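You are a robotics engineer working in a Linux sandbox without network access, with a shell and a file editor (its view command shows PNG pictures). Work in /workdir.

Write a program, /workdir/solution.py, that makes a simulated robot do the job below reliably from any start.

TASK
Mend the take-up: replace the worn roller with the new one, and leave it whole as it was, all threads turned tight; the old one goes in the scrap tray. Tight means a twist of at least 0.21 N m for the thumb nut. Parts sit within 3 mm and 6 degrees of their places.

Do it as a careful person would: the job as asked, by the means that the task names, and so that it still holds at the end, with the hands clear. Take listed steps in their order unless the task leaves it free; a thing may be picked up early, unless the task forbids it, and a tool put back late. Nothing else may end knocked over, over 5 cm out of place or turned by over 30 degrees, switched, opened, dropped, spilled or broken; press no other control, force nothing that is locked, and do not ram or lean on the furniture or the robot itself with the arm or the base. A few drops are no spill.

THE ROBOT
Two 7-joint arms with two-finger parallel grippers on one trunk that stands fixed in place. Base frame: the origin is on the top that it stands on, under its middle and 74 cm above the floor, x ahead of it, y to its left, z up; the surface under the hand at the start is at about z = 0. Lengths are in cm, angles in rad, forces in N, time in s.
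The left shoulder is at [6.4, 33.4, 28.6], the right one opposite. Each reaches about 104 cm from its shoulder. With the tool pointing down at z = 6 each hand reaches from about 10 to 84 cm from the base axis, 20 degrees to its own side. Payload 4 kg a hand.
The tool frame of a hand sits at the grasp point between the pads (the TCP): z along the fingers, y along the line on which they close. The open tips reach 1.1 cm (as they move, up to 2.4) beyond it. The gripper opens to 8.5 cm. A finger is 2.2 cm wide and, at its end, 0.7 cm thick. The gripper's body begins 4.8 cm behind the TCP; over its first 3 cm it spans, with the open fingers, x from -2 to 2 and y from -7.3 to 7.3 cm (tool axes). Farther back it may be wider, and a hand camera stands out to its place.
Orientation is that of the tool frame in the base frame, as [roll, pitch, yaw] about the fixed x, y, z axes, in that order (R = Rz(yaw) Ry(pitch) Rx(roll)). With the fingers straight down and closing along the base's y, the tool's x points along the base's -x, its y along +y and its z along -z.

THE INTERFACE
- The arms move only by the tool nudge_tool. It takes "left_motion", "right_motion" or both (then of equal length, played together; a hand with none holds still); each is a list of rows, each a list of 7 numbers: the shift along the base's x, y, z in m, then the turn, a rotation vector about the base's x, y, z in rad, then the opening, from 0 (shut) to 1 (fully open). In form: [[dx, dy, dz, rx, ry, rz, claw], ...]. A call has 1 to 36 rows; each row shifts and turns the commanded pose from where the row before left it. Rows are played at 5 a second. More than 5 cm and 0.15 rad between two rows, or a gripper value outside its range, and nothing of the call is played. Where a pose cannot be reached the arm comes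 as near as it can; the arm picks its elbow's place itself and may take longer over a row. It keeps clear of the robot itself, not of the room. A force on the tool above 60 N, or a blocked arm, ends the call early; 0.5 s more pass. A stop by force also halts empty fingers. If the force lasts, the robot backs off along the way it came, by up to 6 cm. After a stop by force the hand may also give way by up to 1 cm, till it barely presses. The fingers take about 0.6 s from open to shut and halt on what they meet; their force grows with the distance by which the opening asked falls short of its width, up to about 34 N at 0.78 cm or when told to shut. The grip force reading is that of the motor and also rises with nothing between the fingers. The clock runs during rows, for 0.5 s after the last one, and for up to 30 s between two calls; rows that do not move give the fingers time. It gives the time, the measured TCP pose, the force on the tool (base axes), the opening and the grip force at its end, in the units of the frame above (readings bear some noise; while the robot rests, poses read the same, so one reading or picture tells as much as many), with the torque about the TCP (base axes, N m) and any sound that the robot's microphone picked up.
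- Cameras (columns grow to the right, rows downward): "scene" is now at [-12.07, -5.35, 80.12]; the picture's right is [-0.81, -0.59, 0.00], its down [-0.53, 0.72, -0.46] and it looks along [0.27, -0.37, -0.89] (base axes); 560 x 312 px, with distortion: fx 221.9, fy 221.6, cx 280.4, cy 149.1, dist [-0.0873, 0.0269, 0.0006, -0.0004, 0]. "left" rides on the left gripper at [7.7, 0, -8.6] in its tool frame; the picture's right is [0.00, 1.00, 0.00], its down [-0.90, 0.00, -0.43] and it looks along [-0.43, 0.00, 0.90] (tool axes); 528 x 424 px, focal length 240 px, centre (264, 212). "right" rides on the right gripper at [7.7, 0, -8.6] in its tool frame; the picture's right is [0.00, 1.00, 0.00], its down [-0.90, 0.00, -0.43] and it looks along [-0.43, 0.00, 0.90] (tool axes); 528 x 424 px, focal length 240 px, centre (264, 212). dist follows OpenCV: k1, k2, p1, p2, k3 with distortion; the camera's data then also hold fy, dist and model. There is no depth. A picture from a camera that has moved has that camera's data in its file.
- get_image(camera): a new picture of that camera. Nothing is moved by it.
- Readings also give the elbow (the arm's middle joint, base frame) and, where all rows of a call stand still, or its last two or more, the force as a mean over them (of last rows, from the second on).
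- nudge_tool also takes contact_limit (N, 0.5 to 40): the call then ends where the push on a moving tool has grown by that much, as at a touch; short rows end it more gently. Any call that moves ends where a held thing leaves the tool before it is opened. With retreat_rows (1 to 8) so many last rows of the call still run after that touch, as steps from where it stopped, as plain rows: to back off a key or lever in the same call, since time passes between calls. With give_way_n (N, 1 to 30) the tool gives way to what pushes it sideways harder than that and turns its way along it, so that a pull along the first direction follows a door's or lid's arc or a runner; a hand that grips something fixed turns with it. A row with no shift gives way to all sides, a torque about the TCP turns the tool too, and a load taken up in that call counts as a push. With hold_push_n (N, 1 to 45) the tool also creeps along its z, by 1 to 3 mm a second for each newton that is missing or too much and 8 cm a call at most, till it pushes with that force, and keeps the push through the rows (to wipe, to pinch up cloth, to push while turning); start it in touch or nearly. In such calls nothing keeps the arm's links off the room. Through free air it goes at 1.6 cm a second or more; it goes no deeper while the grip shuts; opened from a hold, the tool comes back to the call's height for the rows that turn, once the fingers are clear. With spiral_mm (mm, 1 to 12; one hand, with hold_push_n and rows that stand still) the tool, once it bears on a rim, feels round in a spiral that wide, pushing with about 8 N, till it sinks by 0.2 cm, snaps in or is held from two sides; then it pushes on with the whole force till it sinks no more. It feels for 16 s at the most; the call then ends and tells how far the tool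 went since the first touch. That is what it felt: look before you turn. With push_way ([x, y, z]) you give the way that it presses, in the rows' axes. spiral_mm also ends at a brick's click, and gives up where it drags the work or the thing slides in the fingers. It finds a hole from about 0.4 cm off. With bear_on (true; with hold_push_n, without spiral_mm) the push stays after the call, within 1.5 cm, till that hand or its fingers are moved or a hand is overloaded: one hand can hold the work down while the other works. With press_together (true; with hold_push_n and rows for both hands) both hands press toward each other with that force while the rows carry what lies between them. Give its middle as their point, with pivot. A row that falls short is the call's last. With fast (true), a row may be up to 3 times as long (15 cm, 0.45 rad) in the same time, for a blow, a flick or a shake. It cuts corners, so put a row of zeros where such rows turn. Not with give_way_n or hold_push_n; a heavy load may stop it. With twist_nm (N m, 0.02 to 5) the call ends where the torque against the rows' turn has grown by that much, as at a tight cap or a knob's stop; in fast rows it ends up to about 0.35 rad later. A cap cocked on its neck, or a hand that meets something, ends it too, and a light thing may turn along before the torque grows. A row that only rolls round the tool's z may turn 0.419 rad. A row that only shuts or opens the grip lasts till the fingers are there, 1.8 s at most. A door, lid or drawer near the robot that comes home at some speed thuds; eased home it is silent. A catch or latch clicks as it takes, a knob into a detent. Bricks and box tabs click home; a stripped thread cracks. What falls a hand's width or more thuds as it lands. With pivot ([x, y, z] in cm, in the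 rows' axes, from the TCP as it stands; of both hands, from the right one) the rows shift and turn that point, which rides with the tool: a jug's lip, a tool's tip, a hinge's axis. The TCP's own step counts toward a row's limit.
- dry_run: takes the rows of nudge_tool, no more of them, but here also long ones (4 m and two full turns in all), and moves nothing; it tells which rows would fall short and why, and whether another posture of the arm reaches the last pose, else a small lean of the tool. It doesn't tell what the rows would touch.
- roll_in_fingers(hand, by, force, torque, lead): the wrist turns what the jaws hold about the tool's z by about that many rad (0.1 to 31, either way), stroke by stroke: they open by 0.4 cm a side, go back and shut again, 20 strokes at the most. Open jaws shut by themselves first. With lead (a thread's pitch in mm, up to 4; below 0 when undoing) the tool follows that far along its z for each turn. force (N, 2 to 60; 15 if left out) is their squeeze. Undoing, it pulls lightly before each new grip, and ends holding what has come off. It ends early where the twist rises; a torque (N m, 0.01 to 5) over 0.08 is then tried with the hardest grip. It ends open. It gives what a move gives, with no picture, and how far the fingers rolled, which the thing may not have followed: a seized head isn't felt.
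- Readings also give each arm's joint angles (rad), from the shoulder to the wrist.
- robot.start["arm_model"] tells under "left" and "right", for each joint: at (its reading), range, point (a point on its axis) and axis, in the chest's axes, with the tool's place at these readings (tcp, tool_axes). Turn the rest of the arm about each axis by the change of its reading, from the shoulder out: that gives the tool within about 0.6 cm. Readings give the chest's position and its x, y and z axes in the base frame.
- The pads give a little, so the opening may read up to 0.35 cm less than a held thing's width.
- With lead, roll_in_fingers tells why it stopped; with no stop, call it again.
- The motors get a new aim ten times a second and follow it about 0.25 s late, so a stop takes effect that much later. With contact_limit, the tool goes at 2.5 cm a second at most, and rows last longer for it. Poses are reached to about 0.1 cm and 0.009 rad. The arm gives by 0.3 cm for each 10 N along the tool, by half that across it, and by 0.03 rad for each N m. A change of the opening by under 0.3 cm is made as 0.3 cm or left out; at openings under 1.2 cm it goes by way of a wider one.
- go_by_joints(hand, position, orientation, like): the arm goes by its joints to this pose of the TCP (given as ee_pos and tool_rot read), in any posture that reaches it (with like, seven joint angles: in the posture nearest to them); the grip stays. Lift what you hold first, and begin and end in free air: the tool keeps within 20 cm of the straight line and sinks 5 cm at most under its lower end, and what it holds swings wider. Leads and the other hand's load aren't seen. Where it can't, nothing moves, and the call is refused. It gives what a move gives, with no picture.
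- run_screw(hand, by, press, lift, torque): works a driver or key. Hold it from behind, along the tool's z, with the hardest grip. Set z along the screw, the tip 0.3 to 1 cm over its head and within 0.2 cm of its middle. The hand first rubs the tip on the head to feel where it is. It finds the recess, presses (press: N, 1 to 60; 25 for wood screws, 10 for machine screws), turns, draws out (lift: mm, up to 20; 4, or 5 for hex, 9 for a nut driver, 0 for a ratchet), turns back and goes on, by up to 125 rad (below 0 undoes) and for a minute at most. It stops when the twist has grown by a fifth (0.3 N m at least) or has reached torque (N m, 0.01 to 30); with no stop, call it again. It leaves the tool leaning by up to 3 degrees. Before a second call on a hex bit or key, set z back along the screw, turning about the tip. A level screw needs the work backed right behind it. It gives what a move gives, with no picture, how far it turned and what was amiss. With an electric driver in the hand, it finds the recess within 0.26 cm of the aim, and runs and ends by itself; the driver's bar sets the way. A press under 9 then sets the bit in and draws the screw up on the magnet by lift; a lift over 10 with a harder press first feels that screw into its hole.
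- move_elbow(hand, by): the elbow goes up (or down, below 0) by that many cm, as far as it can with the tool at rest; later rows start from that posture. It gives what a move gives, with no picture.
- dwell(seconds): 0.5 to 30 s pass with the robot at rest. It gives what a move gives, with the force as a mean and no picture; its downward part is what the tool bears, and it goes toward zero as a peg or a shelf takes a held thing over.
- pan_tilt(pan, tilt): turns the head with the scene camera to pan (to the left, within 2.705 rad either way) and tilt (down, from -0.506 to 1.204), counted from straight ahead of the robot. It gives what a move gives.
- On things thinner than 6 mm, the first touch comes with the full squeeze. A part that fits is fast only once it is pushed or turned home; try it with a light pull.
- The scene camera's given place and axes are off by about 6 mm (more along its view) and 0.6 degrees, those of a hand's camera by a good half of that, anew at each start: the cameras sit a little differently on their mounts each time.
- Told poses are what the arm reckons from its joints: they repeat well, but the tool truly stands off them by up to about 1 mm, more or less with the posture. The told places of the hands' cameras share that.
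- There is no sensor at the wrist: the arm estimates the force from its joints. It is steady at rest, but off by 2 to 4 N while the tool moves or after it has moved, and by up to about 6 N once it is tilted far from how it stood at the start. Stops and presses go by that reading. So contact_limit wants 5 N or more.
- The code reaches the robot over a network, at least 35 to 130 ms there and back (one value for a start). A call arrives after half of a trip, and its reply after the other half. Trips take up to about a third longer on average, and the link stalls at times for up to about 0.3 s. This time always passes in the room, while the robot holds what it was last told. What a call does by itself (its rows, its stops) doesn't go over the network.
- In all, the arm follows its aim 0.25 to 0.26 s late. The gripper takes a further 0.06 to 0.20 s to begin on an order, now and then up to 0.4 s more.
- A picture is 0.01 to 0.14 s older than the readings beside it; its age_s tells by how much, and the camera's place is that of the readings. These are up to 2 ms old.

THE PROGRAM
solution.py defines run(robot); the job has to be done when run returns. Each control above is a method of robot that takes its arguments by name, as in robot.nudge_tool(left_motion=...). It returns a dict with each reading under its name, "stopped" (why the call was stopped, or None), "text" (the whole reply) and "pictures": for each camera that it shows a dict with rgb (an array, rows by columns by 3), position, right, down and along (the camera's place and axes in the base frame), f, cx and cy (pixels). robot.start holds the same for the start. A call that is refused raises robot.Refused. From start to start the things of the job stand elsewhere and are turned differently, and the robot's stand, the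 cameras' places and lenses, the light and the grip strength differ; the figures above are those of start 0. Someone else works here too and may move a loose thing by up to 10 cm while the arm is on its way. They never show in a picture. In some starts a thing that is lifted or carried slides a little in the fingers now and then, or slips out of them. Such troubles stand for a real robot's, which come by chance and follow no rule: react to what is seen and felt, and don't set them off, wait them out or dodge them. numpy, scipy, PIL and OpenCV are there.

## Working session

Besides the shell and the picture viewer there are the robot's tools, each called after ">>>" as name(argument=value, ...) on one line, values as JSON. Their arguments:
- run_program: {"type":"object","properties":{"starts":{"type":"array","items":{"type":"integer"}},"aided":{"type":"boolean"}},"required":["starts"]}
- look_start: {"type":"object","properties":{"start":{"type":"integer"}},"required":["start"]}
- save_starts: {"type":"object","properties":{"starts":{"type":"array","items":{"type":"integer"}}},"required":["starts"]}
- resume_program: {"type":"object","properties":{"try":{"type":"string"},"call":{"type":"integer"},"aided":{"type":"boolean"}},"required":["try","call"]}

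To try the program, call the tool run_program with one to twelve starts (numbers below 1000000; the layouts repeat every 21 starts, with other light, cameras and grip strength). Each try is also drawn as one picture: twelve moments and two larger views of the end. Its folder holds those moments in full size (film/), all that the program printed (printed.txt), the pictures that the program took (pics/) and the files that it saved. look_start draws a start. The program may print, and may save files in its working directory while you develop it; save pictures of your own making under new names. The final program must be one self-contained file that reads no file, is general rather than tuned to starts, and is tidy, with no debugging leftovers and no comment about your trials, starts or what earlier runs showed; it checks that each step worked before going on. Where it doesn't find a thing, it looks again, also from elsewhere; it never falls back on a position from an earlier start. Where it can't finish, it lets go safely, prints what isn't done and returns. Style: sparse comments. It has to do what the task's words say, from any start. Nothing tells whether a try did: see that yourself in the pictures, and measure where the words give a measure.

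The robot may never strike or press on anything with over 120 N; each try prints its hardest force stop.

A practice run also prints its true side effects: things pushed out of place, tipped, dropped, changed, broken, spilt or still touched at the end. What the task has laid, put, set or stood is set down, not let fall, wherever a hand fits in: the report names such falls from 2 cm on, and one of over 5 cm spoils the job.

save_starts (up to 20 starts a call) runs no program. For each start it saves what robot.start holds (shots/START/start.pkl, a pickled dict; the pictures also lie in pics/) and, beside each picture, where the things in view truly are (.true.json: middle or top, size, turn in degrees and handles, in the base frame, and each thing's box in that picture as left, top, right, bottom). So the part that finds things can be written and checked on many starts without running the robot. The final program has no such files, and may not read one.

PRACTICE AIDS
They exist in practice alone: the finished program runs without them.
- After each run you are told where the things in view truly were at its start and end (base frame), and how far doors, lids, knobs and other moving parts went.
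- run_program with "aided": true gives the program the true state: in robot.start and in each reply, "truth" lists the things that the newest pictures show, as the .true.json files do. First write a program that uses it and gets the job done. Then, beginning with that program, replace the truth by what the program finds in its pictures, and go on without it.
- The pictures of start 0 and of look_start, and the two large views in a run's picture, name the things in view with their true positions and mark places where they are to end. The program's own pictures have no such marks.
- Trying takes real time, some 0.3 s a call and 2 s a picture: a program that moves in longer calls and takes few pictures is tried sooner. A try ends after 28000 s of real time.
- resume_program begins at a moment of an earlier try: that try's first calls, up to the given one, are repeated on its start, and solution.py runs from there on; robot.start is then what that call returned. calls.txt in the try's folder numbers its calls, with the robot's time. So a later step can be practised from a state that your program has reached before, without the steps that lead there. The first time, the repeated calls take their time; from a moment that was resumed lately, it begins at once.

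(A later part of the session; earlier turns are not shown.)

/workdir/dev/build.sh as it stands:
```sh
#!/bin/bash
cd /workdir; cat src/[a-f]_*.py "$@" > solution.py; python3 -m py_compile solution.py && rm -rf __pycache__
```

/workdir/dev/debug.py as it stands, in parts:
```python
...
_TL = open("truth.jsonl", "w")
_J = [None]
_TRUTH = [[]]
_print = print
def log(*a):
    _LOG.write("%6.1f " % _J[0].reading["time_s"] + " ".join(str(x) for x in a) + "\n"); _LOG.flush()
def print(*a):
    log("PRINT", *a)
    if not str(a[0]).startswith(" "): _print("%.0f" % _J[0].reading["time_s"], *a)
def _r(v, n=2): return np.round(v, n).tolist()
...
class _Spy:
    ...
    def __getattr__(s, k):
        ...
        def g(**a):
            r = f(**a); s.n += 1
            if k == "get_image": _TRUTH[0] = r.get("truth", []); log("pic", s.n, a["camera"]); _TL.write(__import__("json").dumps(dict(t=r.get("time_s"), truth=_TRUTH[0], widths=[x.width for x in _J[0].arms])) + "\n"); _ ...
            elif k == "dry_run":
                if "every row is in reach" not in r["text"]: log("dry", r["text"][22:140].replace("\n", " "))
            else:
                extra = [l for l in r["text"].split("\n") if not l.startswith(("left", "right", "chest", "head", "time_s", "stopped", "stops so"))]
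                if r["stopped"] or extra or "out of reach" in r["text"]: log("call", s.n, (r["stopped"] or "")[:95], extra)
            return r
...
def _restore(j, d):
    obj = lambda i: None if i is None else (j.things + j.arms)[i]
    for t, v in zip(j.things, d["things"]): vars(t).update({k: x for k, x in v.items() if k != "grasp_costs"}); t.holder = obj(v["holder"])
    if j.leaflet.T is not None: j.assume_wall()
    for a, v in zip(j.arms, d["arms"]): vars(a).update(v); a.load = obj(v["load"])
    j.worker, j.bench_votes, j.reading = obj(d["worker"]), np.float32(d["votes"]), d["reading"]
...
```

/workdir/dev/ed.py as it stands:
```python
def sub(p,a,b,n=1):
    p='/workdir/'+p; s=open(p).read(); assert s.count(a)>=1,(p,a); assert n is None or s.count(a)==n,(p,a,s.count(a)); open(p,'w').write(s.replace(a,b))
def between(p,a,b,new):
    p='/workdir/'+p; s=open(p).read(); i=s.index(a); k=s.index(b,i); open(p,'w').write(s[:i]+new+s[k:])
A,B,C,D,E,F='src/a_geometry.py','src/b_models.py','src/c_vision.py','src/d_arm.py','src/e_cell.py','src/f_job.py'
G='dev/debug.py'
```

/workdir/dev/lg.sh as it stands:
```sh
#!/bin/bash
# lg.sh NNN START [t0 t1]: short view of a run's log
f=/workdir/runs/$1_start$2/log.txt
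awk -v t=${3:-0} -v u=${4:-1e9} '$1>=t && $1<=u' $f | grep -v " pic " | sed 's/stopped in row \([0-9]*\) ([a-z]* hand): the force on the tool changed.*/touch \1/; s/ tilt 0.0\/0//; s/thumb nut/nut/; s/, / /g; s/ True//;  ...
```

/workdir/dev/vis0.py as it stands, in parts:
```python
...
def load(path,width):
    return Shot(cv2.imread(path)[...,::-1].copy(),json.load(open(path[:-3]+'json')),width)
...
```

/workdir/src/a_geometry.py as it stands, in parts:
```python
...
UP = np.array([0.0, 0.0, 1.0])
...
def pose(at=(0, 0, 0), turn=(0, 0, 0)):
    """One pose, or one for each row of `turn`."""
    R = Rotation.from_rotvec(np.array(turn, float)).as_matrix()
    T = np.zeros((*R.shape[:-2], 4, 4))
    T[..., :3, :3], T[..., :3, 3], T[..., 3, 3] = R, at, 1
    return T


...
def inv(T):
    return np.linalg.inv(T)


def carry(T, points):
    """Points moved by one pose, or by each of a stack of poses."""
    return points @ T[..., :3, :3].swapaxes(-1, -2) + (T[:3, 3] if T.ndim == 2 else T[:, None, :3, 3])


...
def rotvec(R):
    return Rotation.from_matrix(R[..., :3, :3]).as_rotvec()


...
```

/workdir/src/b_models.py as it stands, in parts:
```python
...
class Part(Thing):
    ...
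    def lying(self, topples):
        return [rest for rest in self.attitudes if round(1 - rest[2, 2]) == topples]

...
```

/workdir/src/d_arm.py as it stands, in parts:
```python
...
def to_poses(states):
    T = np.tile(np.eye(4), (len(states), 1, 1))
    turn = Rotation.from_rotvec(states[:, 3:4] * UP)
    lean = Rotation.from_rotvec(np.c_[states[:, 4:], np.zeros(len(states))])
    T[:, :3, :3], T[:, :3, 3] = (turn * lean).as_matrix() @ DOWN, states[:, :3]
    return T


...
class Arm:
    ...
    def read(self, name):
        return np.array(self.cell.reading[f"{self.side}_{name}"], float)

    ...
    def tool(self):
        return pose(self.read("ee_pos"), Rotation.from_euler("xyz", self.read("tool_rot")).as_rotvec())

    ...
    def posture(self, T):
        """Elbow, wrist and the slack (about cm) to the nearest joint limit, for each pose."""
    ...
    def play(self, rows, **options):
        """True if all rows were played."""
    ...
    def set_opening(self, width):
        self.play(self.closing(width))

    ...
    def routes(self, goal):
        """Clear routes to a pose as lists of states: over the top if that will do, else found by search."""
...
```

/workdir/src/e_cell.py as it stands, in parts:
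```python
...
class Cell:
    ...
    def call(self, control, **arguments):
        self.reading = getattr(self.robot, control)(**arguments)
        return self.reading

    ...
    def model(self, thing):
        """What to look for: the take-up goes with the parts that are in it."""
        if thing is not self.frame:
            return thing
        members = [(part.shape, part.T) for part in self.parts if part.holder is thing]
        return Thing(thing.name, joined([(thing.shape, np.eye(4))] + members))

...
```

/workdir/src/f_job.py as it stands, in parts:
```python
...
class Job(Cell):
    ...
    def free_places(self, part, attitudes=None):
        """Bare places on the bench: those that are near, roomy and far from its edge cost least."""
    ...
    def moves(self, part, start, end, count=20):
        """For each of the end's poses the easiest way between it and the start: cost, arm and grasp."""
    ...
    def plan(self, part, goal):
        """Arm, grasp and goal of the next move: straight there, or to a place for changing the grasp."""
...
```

```bash
cd /workdir && dev/lg.sh 048 440 790 860; echo ......; dev/lg.sh 048 440 1030 1140; echo ======; dev/lg.sh 048 437 1150 1260
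```

```text
 791.5  traces ['0.86 [22.0 8.0 1.0] 1.0' '0.86 [22.0 8.0 1.0] 1.0' '0.86 [22.0 8.0 1.0] 1.0']
 791.5  HUNT bridge bar at [22.2 8.1 0.6] err [-0.02 0.23 -0.01] yaw 1.0 tilt 10.1/0 ASKEW 
 791.5 PLAN call 375 bridge bar left tilt 10.0 to [12.8 -18.4 10.7] take-up 
 791.5  retire right [-0.38 0.59 0.24 0.81 -0.14 1.75 0.03] [1.0 2.0 -0.0]
 801.3  track bridge bar L0.88 at [22.2 8.0 0.7] err [-0.01 0.11 0.11] yaw 0.8 tilt 5.1/0 
 806.2  track bridge bar L0.94 at [22.2 8.0 0.6] err [-0.02 0.08 0.0] yaw 0.7 
 814.7  lift 3.0 37.5
 821.4  track bridge bar L0.93 at [12.8 -18.4 15.1] err [0.0 0.02 0.08] yaw 0.6 tilt 0.6/0 rel [-0.08 -0.03 2.19]
 821.4  track take-up L0.88 at [12.8 -18.4 -0.0] err [-0.04 0.09 -0.0] yaw 0.8 
 824.1  track bridge bar L0.90 at [12.8 -18.4 14.0] err [-0.03 0.06 0.14] yaw 0.6 tilt 0.5/0 rel [-0.11 -0.02 2.14]
 824.1  track take-up L0.87 at [12.7 -18.4 -0.0] err [-0.07 0.08 -0.0] yaw 0.8 
 824.1 call 397 touch 18
 828.6  lower [0.02 -0.03 0.11] [-1.0 -0.4 -0.3]
 832.4  track take-up L0.81 at [12.8 -18.4 -0.0] err [-0.02 0.08 -0.0] yaw 0.7 
 832.4  track bridge bar L0.89 at [12.8 -18.4 10.7] err [-0.02 0.08 -0.0] yaw 0.7 rel [0.0 0.0 10.7]
 832.4 STEP 10 screw the second nut on tight call 401
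 832.4 PLAN call 401 second nut left tilt 0.0 to [6.6 -14.2 13.3] take-up 
 832.4  retire right [-0.38 0.59 0.24 0.81 -0.14 1.75 0.03] [1.0 2.0 -0.0]
 839.7  track second nut L0.62 at [30.9 -19.2 1.1] err [0.1 0.31 0.0] yaw 0.5 tilt 0.0/180 
 847.3  track second nut L0.60 at [31.0 -19.1 1.1] err [0.17 0.41 0.0] yaw 0.5 tilt 0.0/180 
 856.9  lift 3.18 37.6
......
1034.2  track second nut L0.62 at [26.1 -8.6 0.9] err [0.16 -0.01 -0.22] yaw 1.1 tilt 22.4/180 
1044.7  lift 3.18 37.9
1047.5 DROP second nut travel 7 at [6.6 -14.2 19.5]
1047.5 TROUBLE call 504 the second nut was dropped for practice
1047.5 PRINT Trying again: the second nut was dropped for practice.
1051.4  track second nut False L0.00 at [6.6 -14.2 19.5] err [-7.08 -6.03 17.93] yaw 9.5 tilt 0.5/90 
1051.4  traces ['0.82 [14.0 -8.0 2.0] -0.0' '0.82 [14.0 -8.0 2.0] -0.0' '0.82 [14.0 -8.0 2.0] -0.0']
1051.4  retire right [-0.38 0.59 0.24 0.81 -0.14 1.75 0.03] [1.0 2.0 -0.0]
1072.3  traces ['0.88 [14.0 -8.0 1.0] -0.0' '0.88 [14.0 -8.0 1.0] -0.0' '0.88 [14.0 -8.0 1.0] -0.0']
1072.3  HUNT second nut at [13.6 -8.1 1.5] err [-0.11 0.13 -0.11] yaw -0.1 tilt 90.0/90  
1072.3 PLAN call 512 second nut left tilt 35.0 to [18.0 12.0 1.1] None 1
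1072.3  retire right [-0.38 0.59 0.24 0.81 -0.14 1.75 0.03] [1.0 2.0 -0.0]
1086.6 call 515 stopped in row 11 (left hand): the arm was blocked (upper arm on something outside); the comman ['the left upper arm leant on something up to 44 N' 'hardest press of base tru
1090.1 TROUBLE call 515 the left arm was stopped on its way
1090.1 PRINT Trying again: the left arm was stopped on its way.
1090.1 call 516  ['hardest press of base trunk or arm so far: 38 N']
1091.2  track second nut L0.93 at [13.6 -8.1 1.5] err [-0.13 0.13 -0.11] yaw 0.3 tilt 90.0/90 
1091.2 PLAN call 517 second nut left tilt 35.0 to [18.0 12.0 1.1] None 1
1091.2  retire right [-0.38 0.59 0.24 0.81 -0.14 1.75 0.03] [1.0 2.0 -0.0]
1091.2 call 518  ['hardest press of base trunk or arm so far: 38 N']
1094.3 call 520 stopped in row 3 (left hand): the arm was blocked (upper arm on something outside); the command ['the left upper arm leant on something up to 65 N' 'hardest press of base tru
1096.1 TROUBLE call 520 the left arm was stopped on its way
1096.1 PRINT Trying again: the left arm was stopped on its way.
1096.1 call 521  ['hardest press of base trunk or arm so far: 63 N']
1097.2  track second nut L0.87 at [13.6 -8.1 1.5] err [-0.12 0.13 -0.11] yaw 0.3 tilt 90.0/90 
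1097.2 PLAN call 522 second nut left tilt 35.0 to [18.0 12.0 1.1] None 1
1097.2  retire right [-0.38 0.59 0.24 0.81 -0.14 1.75 0.03] [1.0 2.0 -0.0]
1097.2 call 523  ['hardest press of base trunk or arm so far: 63 N']
1100.2 call 525 stopped in row 2 (left hand): the arm was blocked (upper arm on something outside); the command ['the left upper arm leant on something up to 46 N' 'hardest press of base tru
1101.2 TROUBLE call 525 the left arm was stopped on its way
1101.2 PRINT Trying again: the left arm was stopped on its way.
1101.2 call 526  ['the left upper arm leant on something up to 8 N' 'hardest press of base trunk or arm so far: 63 N']
1102.3  track second nut L0.85 at [13.6 -8.1 1.5] err [-0.14 0.1 -0.1] yaw 0.3 tilt 90.0/90 
1102.3 PLAN call 527 second nut left tilt 35.0 to [18.0 12.0 1.1] None 1
1102.3  retire right [-0.38 0.59 0.24 0.81 -0.14 1.75 0.03] [1.0 2.0 -0.0]
1102.3 call 528  ['the left upper arm leant on something up to 5 N' 'hardest press of base trunk or arm so far: 63 N']
1105.2 call 530 stopped in row 2 (left hand): the arm was blocked (upper arm on something outside); the command ['the left upper arm leant on something up to 52 N' 'hardest press of base tru
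1106.2 TROUBLE call 530 the left arm was stopped on its way
1106.2 PRINT Trying again: the left arm was stopped on its way.
1106.2 call 531  ['the left upper arm leant on something up to 13 N' 'hardest press of base trunk or arm so far: 63 N']
1107.2  track second nut L0.84 at [13.6 -8.1 1.5] err [-0.14 0.11 -0.1] yaw 0.6 tilt 90.0/90 
1107.2 PLAN call 532 second nut left tilt 35.0 to [18.0 12.0 1.1] None 1
1107.2  retire right [-0.38 0.59 0.24 0.81 -0.14 1.75 0.03] [1.0 2.0 -0.0]
1107.2 call 533  ['the left upper arm leant on something up to 8 N' 'hardest press of base trunk or arm so far: 63 N']
1110.6 call 535 stopped in row 2 (left hand): the arm was blocked (upper arm on something outside); the command ['the left upper arm leant on something up to 62 N' 'hardest press of base tru
1111.6 TROUBLE call 535 the left arm was stopped on its way
1111.6 PRINT Trying again: the left arm was stopped on its way.
1111.6 call 536  ['the left upper arm leant on something up to 12 N' 'hardest press of base trunk or arm so far: 63 N']
1112.6  track second nut L0.83 at [13.6 -8.1 1.5] err [-0.14 0.09 -0.1] yaw 0.3 tilt 90.0/90 
1112.6 PLAN call 537 second nut left tilt 35.0 to [18.0 12.0 1.1] None 1
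1112.6  retire right [-0.38 0.59 0.24 0.81 -0.14 1.75 0.03] [1.0 2.0 -0.0]
1112.6 call 538  ['the left upper arm leant on something up to 8 N' 'hardest press of base trunk or arm so far: 63 N']
1116.0 call 540 stopped in row 2 (left hand): the arm was blocked (upper arm on something outside); the command ['the left upper arm leant on something up to 54 N' 'hardest press of base tru
1117.0 TROUBLE call 540 the left arm was stopped on its way
1117.0 PRINT Trying again: the left arm was stopped on its way.
1117.0 TROUBLE call 540 the step went wrong too often
1117.0 PRINT Stopped: the step went wrong too often. Not done: screw the second nut on tight; screw the first thumb nut on tight.
1117.0 call 542  ['the left upper arm leant on something up to 14 N' 'hardest press of base trunk or arm so far: 63 N']
1119.8 call 544  ['hardest press of base trunk or arm so far: 63 N']
======
1154.4  track first nut L0.86 at [38.9 -19.9 1.5] err [-0.02 0.16 -0.1] yaw -0.2 tilt 90.0/90 
1160.0  track first nut L0.85 at [38.9 -20.0 1.5] err [-0.04 0.14 -0.1] yaw 0.3 tilt 90.0/90 
1167.5  lift 3.13 34.7
1174.4  track first nut L0.87 at [38.2 -20.0 3.5] err [0.18 0.03 -0.15] yaw -1.7 tilt 88.6/90 rel [-0.5 0.09 1.47]
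1178.8  lower [0.03 -0.04 -0.06] [-2.2 1.3 5.5]
1183.2  track first nut L0.86 at [37.9 -19.9 1.5] err [0.13 0.08 -0.1] yaw -0.1 tilt 90.0/90 
1183.2 PLAN call 583 first nut left tilt 45.0 to [40.0 -24.0 1.1] None 1
1183.2  retire right [-0.48 0.56 0.08 0.85 -0.04 1.72 0.01] [0.0 0.0 -0.0]
1187.3 call 586 stopped in row 18 (left hand): the arm was blocked (upper arm on something outside); the comman ['the left upper arm leant on something up to 46 N' 'hardest press of base tru
1191.6 TROUBLE call 586 the left arm was stopped on its way
1191.6 PRINT Trying again: the left arm was stopped on its way.
1191.6 call 587  ['hardest press of base trunk or arm so far: 42 N']
1192.8  track first nut L0.89 at [37.9 -19.9 1.5] err [0.11 0.11 -0.1] yaw 0.0 tilt 90.0/90 
1192.8 PLAN call 588 first nut left tilt 45.0 to [40.0 -24.0 1.1] None 1
1192.8  retire right [-0.48 0.56 0.08 0.85 -0.04 1.72 0.01] [0.0 0.0 -0.0]
1192.8 call 589  ['hardest press of base trunk or arm so far: 42 N']
1197.1 call 591 stopped in row 2 (left hand): the arm was blocked (upper arm on something outside); the command ['the left upper arm leant on something up to 29 N' 'hardest press of base tru
1198.4 TROUBLE call 591 the left arm was stopped on its way
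1198.4 PRINT Trying again: the left arm was stopped on its way.
1198.4 call 592  ['the left upper arm leant on something up to 7 N' 'hardest press of base trunk or arm so far: 42 N']
1199.5  track first nut L0.88 at [37.9 -19.9 1.5] err [0.11 0.13 -0.1] yaw -0.1 tilt 90.0/90 
1199.5 PLAN call 593 first nut left tilt 45.0 to [40.0 -24.0 1.1] None 1
1199.5  retire right [-0.48 0.56 0.08 0.85 -0.04 1.72 0.01] [0.0 0.0 0.0]
1199.5 call 594  ['the left upper arm leant on something up to 7 N' 'hardest press of base trunk or arm so far: 42 N']
1204.0 call 596 stopped in row 3 (left hand): the arm was blocked (upper arm on something outside); the command ['the left upper arm leant on something up to 41 N' 'hardest press of base tru
1205.2 TROUBLE call 596 the left arm was stopped on its way
1205.2 PRINT Trying again: the left arm was stopped on its way.
1205.2 call 597  ['hardest press of base trunk or arm so far: 42 N']
1206.4  track first nut L0.86 at [37.9 -19.9 1.5] err [0.12 0.1 -0.1] yaw 0.5 tilt 90.0/90 
1206.4 PLAN call 598 first nut left tilt 45.0 to [40.0 -24.0 1.1] None 1
1206.4  retire right [-0.48 0.56 0.08 0.85 -0.04 1.72 0.01] [0.0 0.0 -0.0]
1206.4 call 599  ['hardest press of base trunk or arm so far: 42 N']
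1210.8 call 601 stopped in row 3 (left hand): the arm was blocked (upper arm on something outside); the command ['the left upper arm leant on something up to 19 N' 'hardest press of base tru
1212.0 TROUBLE call 601 the left arm was stopped on its way
1212.0 PRINT Trying again: the left arm was stopped on its way.
1212.0 call 602  ['the left upper arm leant on something up to 7 N' 'hardest press of base trunk or arm so far: 42 N']
1213.2  track first nut False L0.25 at [37.9 -19.9 1.5] err [0.12 0.1 -0.1] yaw 0.5 tilt 90.0/90 
1213.2  traces ['0.57 [35.0 -7.0 2.0] -0.5' '0.46 [33.0 -5.0 2.0] -0.5' '0.37 [11.0 -28.0 1.0] 1.0']
1213.2  retire right [-0.48 0.56 0.08 0.85 -0.04 1.72 0.01] [0.0 0.0 -0.0]
1213.2 call 605 stopped in row 4 (left hand): the arm was blocked (upper arm on something outside); the command ['the left upper arm leant on something up to 75 N' 'hardest press of base tru
1228.8 TROUBLE call 605 the left arm was stopped on its way
1228.8 PRINT Trying again: the left arm was stopped on its way.
1228.8 call 606  ['the left upper arm leant on something up to 13 N' 'hardest press of base trunk or arm so far: 73 N']
1229.9  track first nut L0.87 at [37.9 -19.9 1.5] err [0.11 0.07 -0.1] yaw -0.3 tilt 90.0/90 
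1229.9 PLAN call 607 first nut left tilt 45.0 to [40.0 -24.0 1.1] None 1
1229.9  retire right [-0.48 0.56 0.08 0.85 -0.04 1.72 0.01] [0.0 0.0 0.0]
1229.9 call 608  ['the left upper arm leant on something up to 7 N' 'hardest press of base trunk or arm so far: 73 N']
1234.4 call 610 stopped in row 3 (left hand): the arm was blocked (upper arm on something outside); the command ['the left upper arm leant on something up to 55 N' 'hardest press of base tru
1235.6 TROUBLE call 610 the left arm was stopped on its way
1235.6 PRINT Trying again: the left arm was stopped on its way.
1235.6 call 611  ['the left upper arm leant on something up to 5 N' 'hardest press of base trunk or arm so far: 73 N']
1236.8  track first nut L0.94 at [37.9 -20.0 1.5] err [0.12 0.05 -0.1] yaw -0.2 tilt 90.0/90 
1236.8 PLAN call 612 first nut left tilt 45.0 to [40.0 -24.0 1.1] None 1
1236.8  retire right [-0.48 0.56 0.08 0.85 -0.04 1.72 0.01] [0.0 0.0 -0.0]
1236.8 call 613  ['the left upper arm leant on something up to 5 N' 'hardest press of base trunk or arm so far: 73 N']
1241.3 call 615 stopped in row 3 (left hand): the arm was blocked['the left upper arm leant on something up to 35 N' 'hardest press of base trunk or arm so far: 73 N']
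1242.6 TROUBLE call 615 the left arm was stopped on its way
1242.6 PRINT Trying again: the left arm was stopped on its way.
1242.6 call 616  ['hardest press of base trunk or arm so far: 73 N']
1243.7  track first nut L0.93 at [37.9 -19.9 1.5] err [0.13 0.07 -0.1] yaw 0.4 tilt 90.0/90 
1243.7 PLAN call 617 first nut left tilt 45.0 to [40.0 -24.0 1.1] None 1
1243.7  retire right [-0.48 0.56 0.08 0.85 -0.04 1.72 0.01] [0.0 0.0 -0.0]
1243.7 call 618  ['hardest press of base trunk or arm so far: 73 N']
1248.0 call 620  ['hardest press of base trunk or arm so far: 73 N']
1253.6 call 621  ['hardest press of base trunk or arm so far: 73 N']
1254.8  track first nut L0.86 at [38.0 -20.0 1.5] err [0.19 0.04 -0.1] yaw 0.1 tilt 90.0/90 
1254.8 call 623  ['hardest press of base trunk or arm so far: 73 N']
1258.1 call 624  ['hardest press of base trunk or arm so far: 73 N']
1259.2  track first nut L0.86 at [37.9 -20.0 1.5] err [0.13 0.02 -0.1] yaw 0.1 tilt 90.0/90 
1259.2 call 626  ['hardest press of base trunk or arm so far: 73 N']
```

```bash
cd /workdir && ls runs/048_start440 | head -30; sed -n 510,520p runs/048_start440/calls.txt | cut -c1-400; python3 - <<'E'
import pickle
d=pickle.load(open('/workdir/runs/048_start440/trouble515.pkl','rb'))
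print(d['reading']['text'])
print(d['start']['arm_model']['left'])
E
```

```text
calls.txt
film
film.png
log.txt
pics
printed.txt
solution.py
state0.pkl
state1.pkl
state10.pkl
state2.pkl
state3.pkl
state4.pkl
state5.pkl
state6.pkl
state7.pkl
state8.pkl
state9.pkl
trouble128.pkl
trouble195.pkl
trouble240.pkl
trouble321.pkl
trouble367.pkl
trouble418.pkl
trouble448.pkl
trouble477.pkl
trouble504.pkl
trouble515.pkl
trouble520.pkl
trouble525.pkl
510 1071.2 s nudge_tool
511 1072.3 s dwell
512 1072.3 s get_image
513 1086.6 s nudge_tool
514 1086.7 s dry_run
515 1090.1 s nudge_tool
516 1091.2 s dwell
517 1091.3 s get_image
518 1094.3 s nudge_tool
519 1094.3 s dry_run
520 1096.1 s nudge_tool
time_s: 1090.1
left_ee_pos: [16.49, -4.39, 19.1]
left_tool_rot: [-3.124, -0.535, -2.119]
left_contact_force: [-2.8, 0.0, 0.2]
left_wrist_torque: [-0.17, -0.29, 0.15]
left_gripper_width: 5.4
left_gripper_force: 0.0
left_joint angles: [0.091, 0.428, -1.063, 2.182, -0.183, 0.457, 1.21]
left_elbow: [22.89, 32.31, 67.1]
right_ee_pos: [54.51, -57.82, 37.96]
right_tool_rot: [-3.138, 0.0, -0.52]
right_contact_force: [0.1, -0.9, -0.3]
right_wrist_torque: [-0.18, -0.07, -0.25]
right_gripper_width: 5.4
right_gripper_force: 0.1
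right_joint angles: [-0.377, 0.593, 0.243, 0.812, -0.141, 1.751, 0.033]
right_elbow: [27.79, -42.2, 63.4]
left joints allow a turn about the tool's z of: [3.316, -4.887]
the left upper arm leant on something, up to 44 N
chest position: [-0.01, -0.01, 28.58]
chest axes: [[1.0, 0.0, 0.0], [0.0, 1.0, 0.0], [0.0, 0.0, 1.0]]
head pan, tilt: [-0.674, 1.089]
hardest press of base, trunk or arm so far: 38 N
stops so far: 1
stopped in row 11 (left hand): the arm was blocked (upper arm on something outside); the commanded pose is now the measured one
{'at': [0.69202, 0.55519, -0.03229, 0.76672, 0.0178, 1.82003, 2.42618], 'range': [[-3.05433, 3.05433], [-2.19911, 2.19911], [-3.05433, 3.05433], [0.03491, 2.53073], [-3.05433, 3.05433], [-2.04204, 2.04204], [-3.05433, 3.05433]], 'point': [[6.0, 33.0, -12.83], [6.34, 33.41, 0.0], [15.29, 26.83, 17.88], [23.41, 19.27, 35.77], [38.24, 5.55, 40.92], [45.98, -1.2, 43.53], [45.97, -1.21, 26.78]], 'axis': [[0.0, 0.0, -1.0], [0.6381, 0.7699, 0.0], [0.4059, -0.3364, 0.8498], [0.6589, 0.752, -0.017], [0.7317, -0.6355, 0.2465], [0.6557, 0.755, 0.0002], [-0.0001, 0.0003, -1.0]], 'slides': [False, False, False, False, False, False, False], 'tcp': [45.96, -1.2, 12.58], 'tool_axes': [[-1.0, -0.0003, 0.0001], [-0.0003, 1.0, 0.0003], [-0.0001, 0.0003, -1.0]]}
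```

```bash
cd /workdir && cat dev/resume.sh dev/dropbuild.sh; ls dev; cat dev/offline.py | head -80; python3 - <<'E'
import pickle,glob,re
for f in sorted(glob.glob('/workdir/runs/048_start4*/trouble*.pkl')):
    d=pickle.load(open(f,'rb'));r=d['reading']
    if 'blocked' in (r.get('stopped') or ''):
        print(f[-28:], r['left_joint angles'], r['left_elbow'], r['left_ee_pos'], r['left_tool_rot'])
E
```

```text
#!/bin/bash
# resume.sh runs/NNN_startS step [extra files]: build a debug solution that goes on from that step
cd /workdir; R=$1; K=$2; shift; shift
python3 - <<P
import base64,zlib,pickle
b=open('$R/state$K.pkl','rb').read()
open('/tmp/state.py','w').write('import base64 as _b, zlib as _z\n_STATE = _pickle.loads(_z.decompress(_b.b64decode(%r)))\n'%base64.b64encode(zlib.compress(b)))
print('resume at call',pickle.loads(b)['n'])
P
dev/build.sh dev/debug.py /tmp/state.py "$@"
#!/bin/bash
# dropbuild.sh seed p max skipwords
echo "_SEED=None; _P=$2; _MAX=$3; _SKIP='$4'.split()" > /tmp/dp.py
/workdir/dev/build.sh dev/debug.py /tmp/dp.py dev/drop.py
ba.py
build.sh
debug.py
drop.py
dropbuild.sh
e1.py
e2.py
e3.py
e4.py
e5.py
e6.py
e7.py
e8.py
ed.py
lg.sh
lib0.py
meas.py
moved.py
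offline.py
par.sh
pic.py
resume.sh
shapes_par.py
stands.py
t_drop.py
t_hand.py
t_like.py
t_map.py
t_moved.py
t_plan.py
t_spot.py
t_start.py
t_tumble.py
t_wall.py
top.py
up.py
vis0.py
x1.py
x10.py
x2.py
x3.py
x4.py
x5.py
x6.py
x7.py
x8.py
x9.py
import json,pickle,glob,os,sys,time
for f in('a_geometry','b_models','c_vision'):
    if os.path.exists(f'/workdir/src/{f}.py'): exec(compile(open(f'/workdir/src/{f}.py').read(),f,'exec'))
MOUNT=np.eye(4); MOUNT[:3,:3]=Rotation.from_matrix(np.array([[0,1,0],[-0.9026,0,-0.4305],[-0.4305,0,0.9026]]).T).as_matrix(); MOUNT[:3,3]=[7.7,0,-8.6]
def picture(path):
    d=json.load(open(path[:-3]+'json')); d['rgb']=cv2.imread(path)[...,::-1].copy(); return d
def campose(d):
    T=np.eye(4); T[:3,:3]=Rotation.from_matrix(np.array([d['right'],d['down'],d['along']]).T).as_matrix(); T[:3,3]=d['position']; return T
def truth(st):
    out={}
    for c in('scene','left','right'):
        for o in json.load(open(f'/workdir/shots/{st}/pics/000_{c}.true.json'))['things']:
            if 'centre' in o: out[o['name']]=flat(*o['centre'][:2],o['centre'][2] if o['name'] in('new roller','bridge bar') else 0,np.radians(o['yaw']))
    out.setdefault('scrap tray',flat(25.8,-31,0,-np.pi/2) if st in(8,19) else flat(47.2,-39,0,-np.pi/4))
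    return out
exec(compile(open('/workdir/src/d_arm.py').read(),'d_arm','exec'))
class Fake: pass
def fake_cell(st):
    c=Fake(); c.robot=Fake(); c.robot.start=c.reading=pickle.load(open(f'/workdir/shots/{st}/start.pkl','rb'))
    c.arms={k:Arm(c,k) for k in('left','right')}; return c
MAST=mast_shape(); I4=np.eye(4)
def start_shots(st):
    c=fake_cell(st); out={}
    for cam,p in c.reading['pictures'].items():
        scr=[(MAST,I4)]+[(a.column,I4) for a in c.arms.values()]+[(gripper_shape(8.5),a.tool) if k==cam else (a.body(),I4) for k,a in c.arms.items()]
        out[cam]=Shot(p,scr,I4); out[cam].rgb=p['rgb']
    return out
def hand_shot(path,width,fix=I4):
    p=picture(path); tool=campose(p)@inv(MOUNT); s=Shot(p,[(gripper_shape(round(width,1)),tool),(MAST,I4)],fix); s.tool=tool; s.rgb=p['rgb']; return s
def overlay(shot,items,sc=2,screens=()):
    im=cv2.resize((np.clip(shot.tone**2-0.02,0,1)*255).astype(np.uint8)[...,::-1].copy(),None,fx=sc,fy=sc,interpolation=cv2.INTER_CUBIC)
    for k,(sh,T) in enumerate(items):
        _,uv,n=shot.edges(sh,T,items[:k]+items[k+1:]+list(screens))
        for q in uv: cv2.circle(im,tuple(np.round(((q+0.5)*sc-0.5)*16).astype(int)),12,[(0,0,255),(255,0,0),(255,0,255),(0,255,255),(255,255,0),(0,255,0)][k%6],-1,cv2.LINE_AA,4)
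    return im
def whole_shape():
    return joined([(frame_shape(),I4),(roller_shape('brown'),flat(0,0,3.7)),(roller_shape('shiny'),flat(0,0,7.9)),(bar_shape(),flat(0,0,10.7))]+[(nut_shape(),flat(s*7.5,0,12.4)) for s in(-1,1)])
for f in('e_cell','f_job'): exec(compile(open(f'/workdir/src/{f}.py').read(),f,'exec'))
def true_job(st):
    r=Fake(); r.start=pickle.load(open(f'/workdir/shots/{st}/start.pkl','rb')); j=Job(r); t=truth(st)
    j.leaflet.T,j.frame.T,j.tray.T,j.new.T=[t[k] for k in('take-up leaflet','take-up frame','scrap tray','new roller')]
    j.assume_wall()
    for a in j.arms: a.rest=j.resting_pose(a)
    j.worker=max(j.arms,key=lambda arm:np.linalg.norm((arm.shoulder-j.frame.T[:3,3])[:2])); return j
def load_job(path):
    src=open('/workdir/dev/debug.py').read(); a=src.index('def _restore'); exec(src[a:src.index('_STATE = None')],globals())
    d=pickle.load(open(path,'rb')); r=Fake(); r.start=d['start']; j=Job(r); _restore(j,d); return j
/048_start437/trouble586.pkl [0.428, 0.993, -1.173, 1.288, 0.7, 1.157, 0.616] [38.2, 19.42, 51.99] [33.35, -19.72, 18.09] [3.12, -0.316, -2.096]
/048_start437/trouble591.pkl [0.421, 0.981, -1.166, 1.335, 0.691, 1.1, 0.555] [38.0, 19.69, 52.5] [32.38, -20.0, 17.85] [3.117, -0.337, -2.049]
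/048_start437/trouble596.pkl [0.414, 0.951, -1.147, 1.391, 0.682, 1.028, 0.454] [37.4, 20.22, 53.51] [31.61, -20.18, 17.89] [3.112, -0.356, -1.962]
/048_start437/trouble601.pkl [0.407, 0.927, -1.131, 1.436, 0.675, 0.969, 0.379] [36.9, 20.61, 54.29] [31.08, -20.23, 17.91] [3.107, -0.375, -1.895]
/048_start437/trouble605.pkl [0.407, 0.927, -1.157, 1.398, 0.684, 1.1, 0.56] [37.0, 20.69, 54.3] [31.52, -17.99, 18.44] [3.138, -0.298, -2.087]
/048_start437/trouble610.pkl [0.403, 0.911, -1.141, 1.442, 0.672, 1.031, 0.476] [36.62, 20.9, 54.82] [30.69, -18.36, 18.16] [3.128, -0.325, -2.011]
/048_start437/trouble615.pkl [0.398, 0.887, -1.124, 1.489, 0.665, 0.969, 0.393] [36.09, 21.31, 55.61] [30.13, -18.48, 18.01] [3.124, -0.344, -1.935]
/048_start440/trouble515.pkl [0.091, 0.428, -1.063, 2.182, -0.183, 0.457, 1.21] [22.89, 32.31, 67.1] [16.49, -4.39, 19.1] [-3.124, -0.535, -2.119]
/048_start440/trouble520.pkl [0.152, 0.464, -0.97, 2.197, -0.225, 0.415, 1.365] [24.31, 31.0, 66.38] [17.12, -4.28, 17.11] [-3.095, -0.532, -2.201]
/048_start440/trouble525.pkl [0.169, 0.529, -0.942, 2.199, -0.183, 0.389, 1.398] [26.6, 30.29, 65.21] [17.42, -4.07, 15.36] [-3.098, -0.536, -2.239]
/048_start440/trouble530.pkl [0.178, 0.536, -0.934, 2.201, -0.164, 0.372, 1.41] [26.81, 30.1, 64.99] [17.76, -4.2, 15.0] [-3.073, -0.529, -2.271]
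/048_start440/trouble535.pkl [0.178, 0.536, -0.932, 2.203, -0.148, 0.365, 1.424] [26.9, 29.99, 64.99] [18.03, -4.22, 14.89] [-3.052, -0.522, -2.301]
/048_start440/trouble540.pkl [0.18, 0.538, -0.929, 2.21, -0.133, 0.346, 1.436] [26.87, 29.98, 65.0] [18.3, -4.23, 14.65] [-3.028, -0.513, -2.327]
```

```bash
cd /workdir && cat dev/drop.py; python3 - <<'E'
exec(open('/workdir/dev/ed.py').read())
sub(G,'''            r = f(**a); s.n += 1
''','''            before = _J[0].reading; r = f(**a); s.n += 1
            if k in ("nudge_tool", "move_elbow", "go_by_joints"):
                sd = "left" if "left_motion" in a or a.get("hand") == "left" else "right"
                _ML.write(__import__("json").dumps(dict(k=k, n=s.n, t=r["time_s"], side=sd, rows=np.round(a.get(sd + "_motion", []), 5).tolist(), q0=list(before[sd + "_joint angles"]), q1=list(r[sd + "_joint angles"]), elbow=list(r[sd + "_elbow"]), pos=list(r[sd + "_ee_pos"]), rot=list(r[sd + "_tool_rot"]), stopped=r["stopped"])) + "\\n"); _ML.flush()
''')
sub(G,'_J = [None]\n','_ML = open("moves.jsonl", "w")\n_J = [None]\n')
E
cat > /tmp/probe.py <<'E'

def run(robot):
    j = Job(robot); _restore(j, _STATE); j.reading = robot.start
    a = j.arms[0]; part = j.nuts[1]
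    def show(tag): log(tag, _r(a.read("joint angles")), _r(a.read("elbow"),0), _r(a.posture(a.tool[None])[0][0],0), _r(a.tool[:3,3],1), _r(a.read("tool_rot")))
    show("start")
    goal = j.free_places(part, part.lying(0))
    arm, grasp, stop = j.plan(part, goal)
    a.set_opening(5.4)
    g = part.where @ grasp @ pose(-8*UP)
    path = next(a.routes(g)); log([_r(p) for p in path])
    states=[path[0]]
    for p,q in zip(path,path[1:]): states += list(between(p,q,4.0,0.14))
    rows = a.rows(to_poses(np.array(states)))
    for i in range(0,len(rows),2):
        ok=a.play(rows[i:i+2]); show("row%d %s"%(i,ok))
        e=a.read("elbow")
        if (e[0]+e[1])/2**.5>33:
            try: j.call("move_elbow",hand="left",by=20); show("   elbow")
            except Exception as x: log("refused",x)
    show("end")
    for by in (20,-5,20):
        j.call("move_elbow",hand="left",by=by); show("   elbow %d"%by); log(j.reading["text"].split("\n")[-4:])
E
python3 - <<'P'
import base64,zlib,pickle
b=open('/workdir/runs/048_start440/trouble515.pkl','rb').read()
open('/tmp/state.py','w').write('import base64 as _b, zlib as _z\n_STATE = _pickle.loads(_z.decompress(_b.b64decode(%r)))\n'%base64.b64encode(zlib.compress(b)))
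P
dev/build.sh dev/debug.py /tmp/state.py /tmp/probe.py
```

```text
# ---- practice only: let go of loads in mid-carry
import sys as _sys
_DR = np.random.default_rng(_SEED)
_DROPS = {}
_play = Arm.play
def _drop_play(self, rows, **o):
    f = _sys._getframe(1); who = f.f_code.co_name; up = f.f_back.f_code.co_name
    p = _P if who == "travel" else _P * 0.03 if (who, up) == ("slide", "lift") else 0
    if self.load and len(rows) > 3 and _DR.random() < p and _DROPS.get((self.load.name, _K[0]), 0) < _MAX:
        _DROPS[self.load.name, _K[0]] = _DROPS.get((self.load.name, _K[0]), 0) + 1
        k = int(_DR.integers(1, len(rows) - 1)); claw = (self.load.width + 1.5) / 8.5
        rows = rows[:k] + [r[:6] + [claw] for r in rows[k:k + 3]]
        part, self.load = self.load, None
        _play(self, rows, **o)
        self.load = part; log("DROP", part.name, who, k, "at", _r(part.where[:3, 3], 1))
        raise Setback(f"the {self.let_go().name} was dropped for practice")
    return _play(self, rows, **o)
Arm.play = _drop_play
_K = [0]
_wrap(Job, "persist", before=lambda *a: _K.__setitem__(0, _K[0] + 1))
_steps2 = Job.steps
Job.steps = lambda self: ((n, f) for n, f in _steps2(self) if not any(w in n for w in _SKIP))
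```

>>> resume_program(try="048_start440", call=512, aided=true)

```text
start 440: the program ran to its end; ended at 1094 s after 15 calls; force stops 0; side effects: none; picture: runs/049_start440/film.png
truly, at the start (base frame, cm): take-up frame middle [12.8, -18.5, 6.5], turned -35.0 degrees; new roller middle [21.6, -40.7, 2.1], turned -54.0 degrees; steel roller middle [12.8, -18.5, 7.9], turned -35.0 degrees; bridge bar middle [12.8, -18.5, 10.7], turned -35.0 degrees; thumb nut middle [6.6, -14.2, 12.4], turned -35.0 degrees; thumb nut middle [19.0, -22.8, 12.4], turned -35.0 degrees; scrap tray top [47.2, -39.0, 0.4], turned -45.0 degrees; take-up leaflet middle [48.9, -7.2, 13.3], turned -46.0 degrees; scrap tray middle [47.2, -39.0, 1.4], turned -45.0 degrees
truly, at the end (base frame, cm): take-up frame middle [12.8, -18.5, 6.5], turned -35.0 degrees; new roller middle [12.8, -18.5, 3.7], turned -35.0 degrees; steel roller middle [12.8, -18.6, 7.9], turned -35.0 degrees; bridge bar middle [12.8, -18.6, 10.7], turned -34.0 degrees; thumb nut middle [13.7, -8.2, 1.6], turned 136.0 degrees; thumb nut middle [48.4, -23.1, 1.1], turned -172.0 degrees; worn roller middle [46.8, -38.7, 2.5], turned 135.0 degrees; scrap tray top [47.2, -39.0, 0.4], turned -45.0 degrees; take-up leaflet middle [48.9, -7.2, 13.3], turned -46.0 degrees; scrap tray middle [47.2, -39.0, 1.4], turned -45.0 degrees
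```

```bash
cd /workdir && cut -c1-250 runs/049_start440/log.txt
```

```text
1072.3 start [1.44, 0.27, -0.0, 2.13, 0.13, 0.49, -0.37] [8.0, 22.0, 69.0] [7.0, 22.0, 69.0] [12.8, -6.3, 15.7] [3.14, -0.25, -1.18]
1072.3 PLAN call 0 second thumb nut left tilt 35.0 to [18.0, 12.0, 1.1] None 1
1075.3 [[12.76, -6.27, 15.74, -1.18, -0.0, -0.25], [17.75, -3.79, 19.74, -2.34, 0.0, -0.61], [17.75, -3.79, 9.51, -2.34, 0.0, -0.61]]
1076.3 row0 True [1.26, 0.23, -0.12, 2.2, 0.07, 0.4, -0.05] [9.0, 24.0, 70.0] [8.0, 24.0, 70.0] [13.6, -5.8, 16.5] [-3.14, -0.32, -1.39]
1077.3 row2 True [0.84, 0.22, -0.47, 2.24, -0.04, 0.34, 0.36] [12.0, 27.0, 70.0] [8.0, 25.0, 70.0] [14.6, -5.4, 17.2] [-3.14, -0.38, -1.6]
1078.4 row4 True [0.38, 0.3, -0.87, 2.24, -0.11, 0.34, 0.73] [17.0, 29.0, 69.0] [10.0, 26.0, 70.0] [15.4, -4.9, 17.9] [-3.14, -0.45, -1.82]
1079.4 row6 True [0.11, 0.42, -1.08, 2.2, -0.1, 0.41, 1.02] [23.0, 32.0, 67.0] [11.0, 26.0, 70.0] [16.4, -4.4, 18.6] [3.14, -0.52, -2.02]
1079.4 call 6  []
1081.1    elbow [0.33, 0.3, -0.74, 2.21, -0.52, 0.47, 1.43] [18.0, 30.0, 69.0] [11.0, 26.0, 70.0] [16.4, -4.4, 18.6] [3.14, -0.52, -2.02]
1082.0 row8 True [0.18, 0.4, -0.82, 2.13, -0.48, 0.61, 1.68] [22.0, 31.0, 68.0] [14.0, 25.0, 69.0] [17.3, -3.9, 19.4] [-3.14, -0.58, -2.23]
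1082.0 call 8  []
1083.2    elbow [0.32, 0.35, -0.64, 2.14, -0.61, 0.65, 1.8] [20.0, 29.0, 68.0] [14.0, 24.0, 69.0] [17.2, -4.0, 19.3] [3.14, -0.58, -2.23]
1084.2 row10 True [0.29, 0.49, -0.65, 2.13, -0.57, 0.63, 1.93] [25.0, 28.0, 66.0] [17.0, 22.0, 67.0] [17.7, -3.7, 16.3] [3.14, -0.61, -2.34]
1084.2 call 10  []
1085.3    elbow [0.4, 0.45, -0.5, 2.13, -0.67, 0.68, 2.03] [23.0, 27.0, 67.0] [17.0, 22.0, 67.0] [17.7, -3.8, 16.3] [3.14, -0.61, -2.34]
1086.5 row12 True [0.39, 0.64, -0.53, 2.19, -0.75, 0.46, 2.21] [29.0, 24.0, 62.0] [22.0, 17.0, 64.0] [17.8, -3.7, 9.5] [3.14, -0.61, -2.34]
1086.5 call 12  []
1088.1    elbow [0.71, 0.57, -0.09, 2.2, -1.06, 0.66, 2.5] [24.0, 19.0, 64.0] [22.0, 17.0, 64.0] [17.8, -3.8, 9.5] [3.14, -0.61, -2.34]
1088.1 end [0.71, 0.57, -0.09, 2.2, -1.06, 0.66, 2.5] [24.0, 19.0, 64.0] [22.0, 17.0, 64.0] [17.8, -3.8, 9.5] [3.14, -0.61, -2.34]
1088.1 call 13  []
1089.0    elbow 20 [0.71, 0.57, -0.09, 2.2, -1.06, 0.66, 2.5] [24.0, 19.0, 64.0] [22.0, 17.0, 64.0] [17.8, -3.8, 9.5] [3.14, -0.61, -2.34]
1089.0 ['right_elbow: [27.81, -42.19, 63.42]', 'chest position: [-0.01, -0.01, 28.58]', 'chest axes: [[1.0, 0.0, 0.0], [0.0, 1.0, 0.0], [0.0, 0.0, 1.0]]', 'head pan, tilt: [-0.674, 1.089]']
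1091.8    elbow -5 [1.44, 0.76, 0.96, 2.22, -1.34, 1.27, 2.78] [10.0, 4.0, 59.0] [22.0, 17.0, 64.0] [17.8, -3.8, 9.5] [3.14, -0.61, -2.34]
1091.8 ['right_elbow: [27.81, -42.19, 63.42]', 'chest position: [-0.01, -0.01, 28.58]', 'chest axes: [[1.0, 0.0, 0.0], [0.0, 1.0, 0.0], [0.0, 0.0, 1.0]]', 'head pan, tilt: [-0.674, 1.089]']
1091.8 call 15  []
1093.7    elbow 20 [1.09, 0.59, 0.41, 2.21, -1.23, 0.91, 2.66] [18.0, 12.0, 63.0] [22.0, 17.0, 64.0] [17.8, -3.8, 9.5] [3.14, -0.61, -2.34]
1093.7 ['right_elbow: [27.81, -42.19, 63.42]', 'chest position: [-0.01, -0.01, 28.58]', 'chest axes: [[1.0, 0.0, 0.0], [0.0, 1.0, 0.0], [0.0, 0.0, 1.0]]', 'head pan, tilt: [-0.674, 1.089]']
```

```bash
cd /workdir && cat > dev/ik.py <<'E'
exec(open('/workdir/dev/offline.py').read())
def chain(model,q):
    T=np.eye(4); pts=[];axs=[]
    for p,a,d in zip(np.array(model['point']),np.array(model['axis']),np.array(q)-model['at']):
        pts.append(carry(T,p)); axs.append(T[:3,:3]@a)
        T=T@pose(p,a*d)@pose(-p)
    E=np.eye(4); E[:3,:3]=Rotation.from_matrix(np.array(model['tool_axes']).T).as_matrix(); E[:3,3]=model['tcp']
    return np.array(pts),np.array(axs),T@E
def follow(model,q,rows,W=np.ones(7),sub=3,null=None):
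    q=np.array(q,float); G=chain(model,q)[2]
    for r in rows:
        for k in range(sub):
            G=pose(G[:3,3]+100*np.array(r[:3])/sub,rotvec(pose(turn=np.array(r[3:6])/sub)@G))
            for it in range(2):
                p,a,T=chain(model,q)
                J=np.vstack([np.cross(a,T[:3,3]-p).T/100,a.T])
                e=np.r_[(G-T)[:3,3]/100,rotvec(G@inv(T))]
                P=(W[:,None]*J.T)@np.linalg.inv(J@(W[:,None]*J.T)+1e-6*np.eye(6))
                q+=P@e
                if null is not None and it==0: q+=(np.eye(7)-P@J)@null(q)/sub
    return q
if __name__=='__main__':
    run_dir=sys.argv[1]
    st=pickle.load(open(sorted(glob.glob('/workdir/runs/%s/state0.pkl'%(sys.argv[2] if len(sys.argv)>2 else run_dir)))[0],'rb'))['start']
    for l in open(f'/workdir/runs/{run_dir}/moves.jsonl'):
        m=json.loads(l)
        if m['k']!='nudge_tool' or m['stopped']: continue
        q=follow(st['arm_model'][m['side']],m['q0'],m['rows'])
        print(len(m['rows']),np.round(np.array(m['q1'])-m['q0'],2),np.round(q-m['q1'],2))
E
python3 dev/ik.py 049_start440 048_start440
```

```text
1 [0. 0. 0. 0. 0. 0. 0.] [ 0.  0.  0.  0.  0.  0. -0.]
2 [-0.18 -0.05 -0.12  0.07 -0.06 -0.09  0.32] [-0.01  0.   -0.01 -0.   -0.02  0.    0.02]
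2 [-0.42 -0.   -0.35  0.04 -0.11 -0.06  0.41] [ 0.11 -0.01  0.13  0.   -0.09  0.01  0.09]
2 [-0.46  0.07 -0.39  0.   -0.06  0.01  0.38] [ 0.06 -0.03  0.09  0.   -0.12  0.    0.11]
2 [-0.27  0.12 -0.21 -0.03  0.    0.07  0.29] [ 0. -0. -0. -0.  0. -0.  0.]
2 [-0.15  0.09 -0.08 -0.08  0.03  0.14  0.25] [ 0.01  0.    0.01 -0.    0.    0.   -0.01]
2 [-0.03  0.13 -0.01 -0.01  0.04 -0.02  0.13] [ 0.   -0.    0.    0.   -0.01 -0.01  0.01]
2 [-0.01  0.2  -0.03  0.06 -0.08 -0.22  0.18] [-0.01  0.   -0.01 -0.    0.01 -0.01 -0.02]
```

```bash
cd /workdir && dev/lg.sh 048 440 300 375; echo ...; dev/lg.sh 048 440 856 960
```

```text
 318.9  lift 3.15 37.6
 318.9 call 128  ['heard: thud']
 325.4 DROP second nut travel 25 at [32.1 -20.1 8.8]
 325.4 TROUBLE call 128 the second nut was dropped for practice
 325.4 PRINT Trying again: the second nut was dropped for practice.
 329.2  track second nut L0.86 at [32.0 -19.9 1.1] err [-0.05 0.06 0.0] yaw 0.9 
 329.2  traces ['0.86 [32.0 -20.0 1.0] 1.0' '0.86 [32.0 -20.0 1.0] 1.0' '0.86 [32.0 -20.0 1.0] 1.0']
 329.2  retire right [-0.37 0.6 0.25 0.8 -0.14 1.76 0.03] [1.0 2.0 -0.0]
 346.8  traces ['0.83 [32.0 -20.0 1.0] 1.0' '0.83 [32.0 -20.0 1.0] 1.0' '0.83 [32.0 -20.0 1.0] 1.0']
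 346.8  HUNT second nut at [31.9 -20.0 1.1] err [-0.09 0.02 0.0] yaw -0.5  
 346.8 STEP 4 take out the bridge bar call 136
 346.8 PLAN call 136 bridge bar left tilt 0.0 to [22.0 8.0 0.6] None 
 346.8  retire right [-0.37 0.6 0.25 0.8 -0.14 1.76 0.03] [1.0 2.0 -0.0]
 365.2  track take-up L0.82 at [12.8 -18.4 -0.0] err [-0.04 0.07 -0.0] yaw 0.7 
 365.2  track bridge bar L0.85 at [12.8 -18.4 10.7] err [-0.04 0.07 0.0] yaw 0.7 rel [0.0 0.0 10.7]
 369.4  track take-up L0.83 at [12.8 -18.4 -0.0] err [-0.03 0.09 -0.0] yaw 0.7 
 369.4  track bridge bar L0.89 at [12.8 -18.4 10.7] err [-0.03 0.09 0.0] yaw 0.7 rel [0.0 0.0 10.7]
...
 856.9  lift 3.18 37.6
 863.1  track second nut False L0.51 at [6.6 -14.2 15.4] err [0.31 -0.17 0.01] yaw 0.7 tilt 0.3/180 rel [-0.0 0.0 1.79]
 863.1 TROUBLE call 418 it does not show how the second nut sits in the fingers
 863.1 PRINT Trying again: it does not show how the second nut sits in the fingers.
 874.5  track second nut False L0.62 at [25.9 -8.0 3.6] err [-0.2 -0.31 0.03] yaw 0.0 tilt 0.3/180 rel [-0.0 0.0 1.79]
 880.5 call 424 touch 6
 882.3  lower [0.09 -0.01 0.0] [-1.4 -0.5 2.5]
 886.1  track second nut L0.59 at [26.11 -7.79 1.0] 
 886.1 PLAN call 428 second nut left tilt 17.0 to [6.6 -14.2 13.3] take-up 
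 886.1  retire right [-0.38 0.59 0.24 0.81 -0.14 1.75 0.03] [1.0 2.0 -0.0]
 897.1  track second nut L0.66 at [26.28 -7.55 1.1] 
 906.0  track second nut L0.58 at [26.43 -7.35 1.1] 
 916.1  lift 3.18 38.2
 926.6  track second nut False L0.62 at [6.6 -14.1 15.4] err [-0.28 0.15 -0.06] yaw -0.2 tilt 0.4/180 rel [-0.04 0.0 1.81]
 926.6 TROUBLE call 448 it does not show how the second nut sits in the fingers
 926.6 PRINT Trying again: it does not show how the second nut sits in the fingers.
 942.5  track second nut L0.69 at [25.7 -8.1 3.0] err [0.04 0.11 -0.74] yaw 0.7 tilt 0.4/180 rel [-0.32 -0.03 2.51]
 950.9  lower [-0.03 -0.03 -0.45] [-2.0 -1.3 -0.5]
 954.9  track second nut L0.64 at [26.1 -7.91 1.1] 
 954.9 PLAN call 459 second nut left tilt 0.0 to [6.6 -14.2 13.3] take-up 
 954.9  retire right [-0.38 0.59 0.24 0.81 -0.14 1.75 0.03] [1.0 2.0 -0.0]
```

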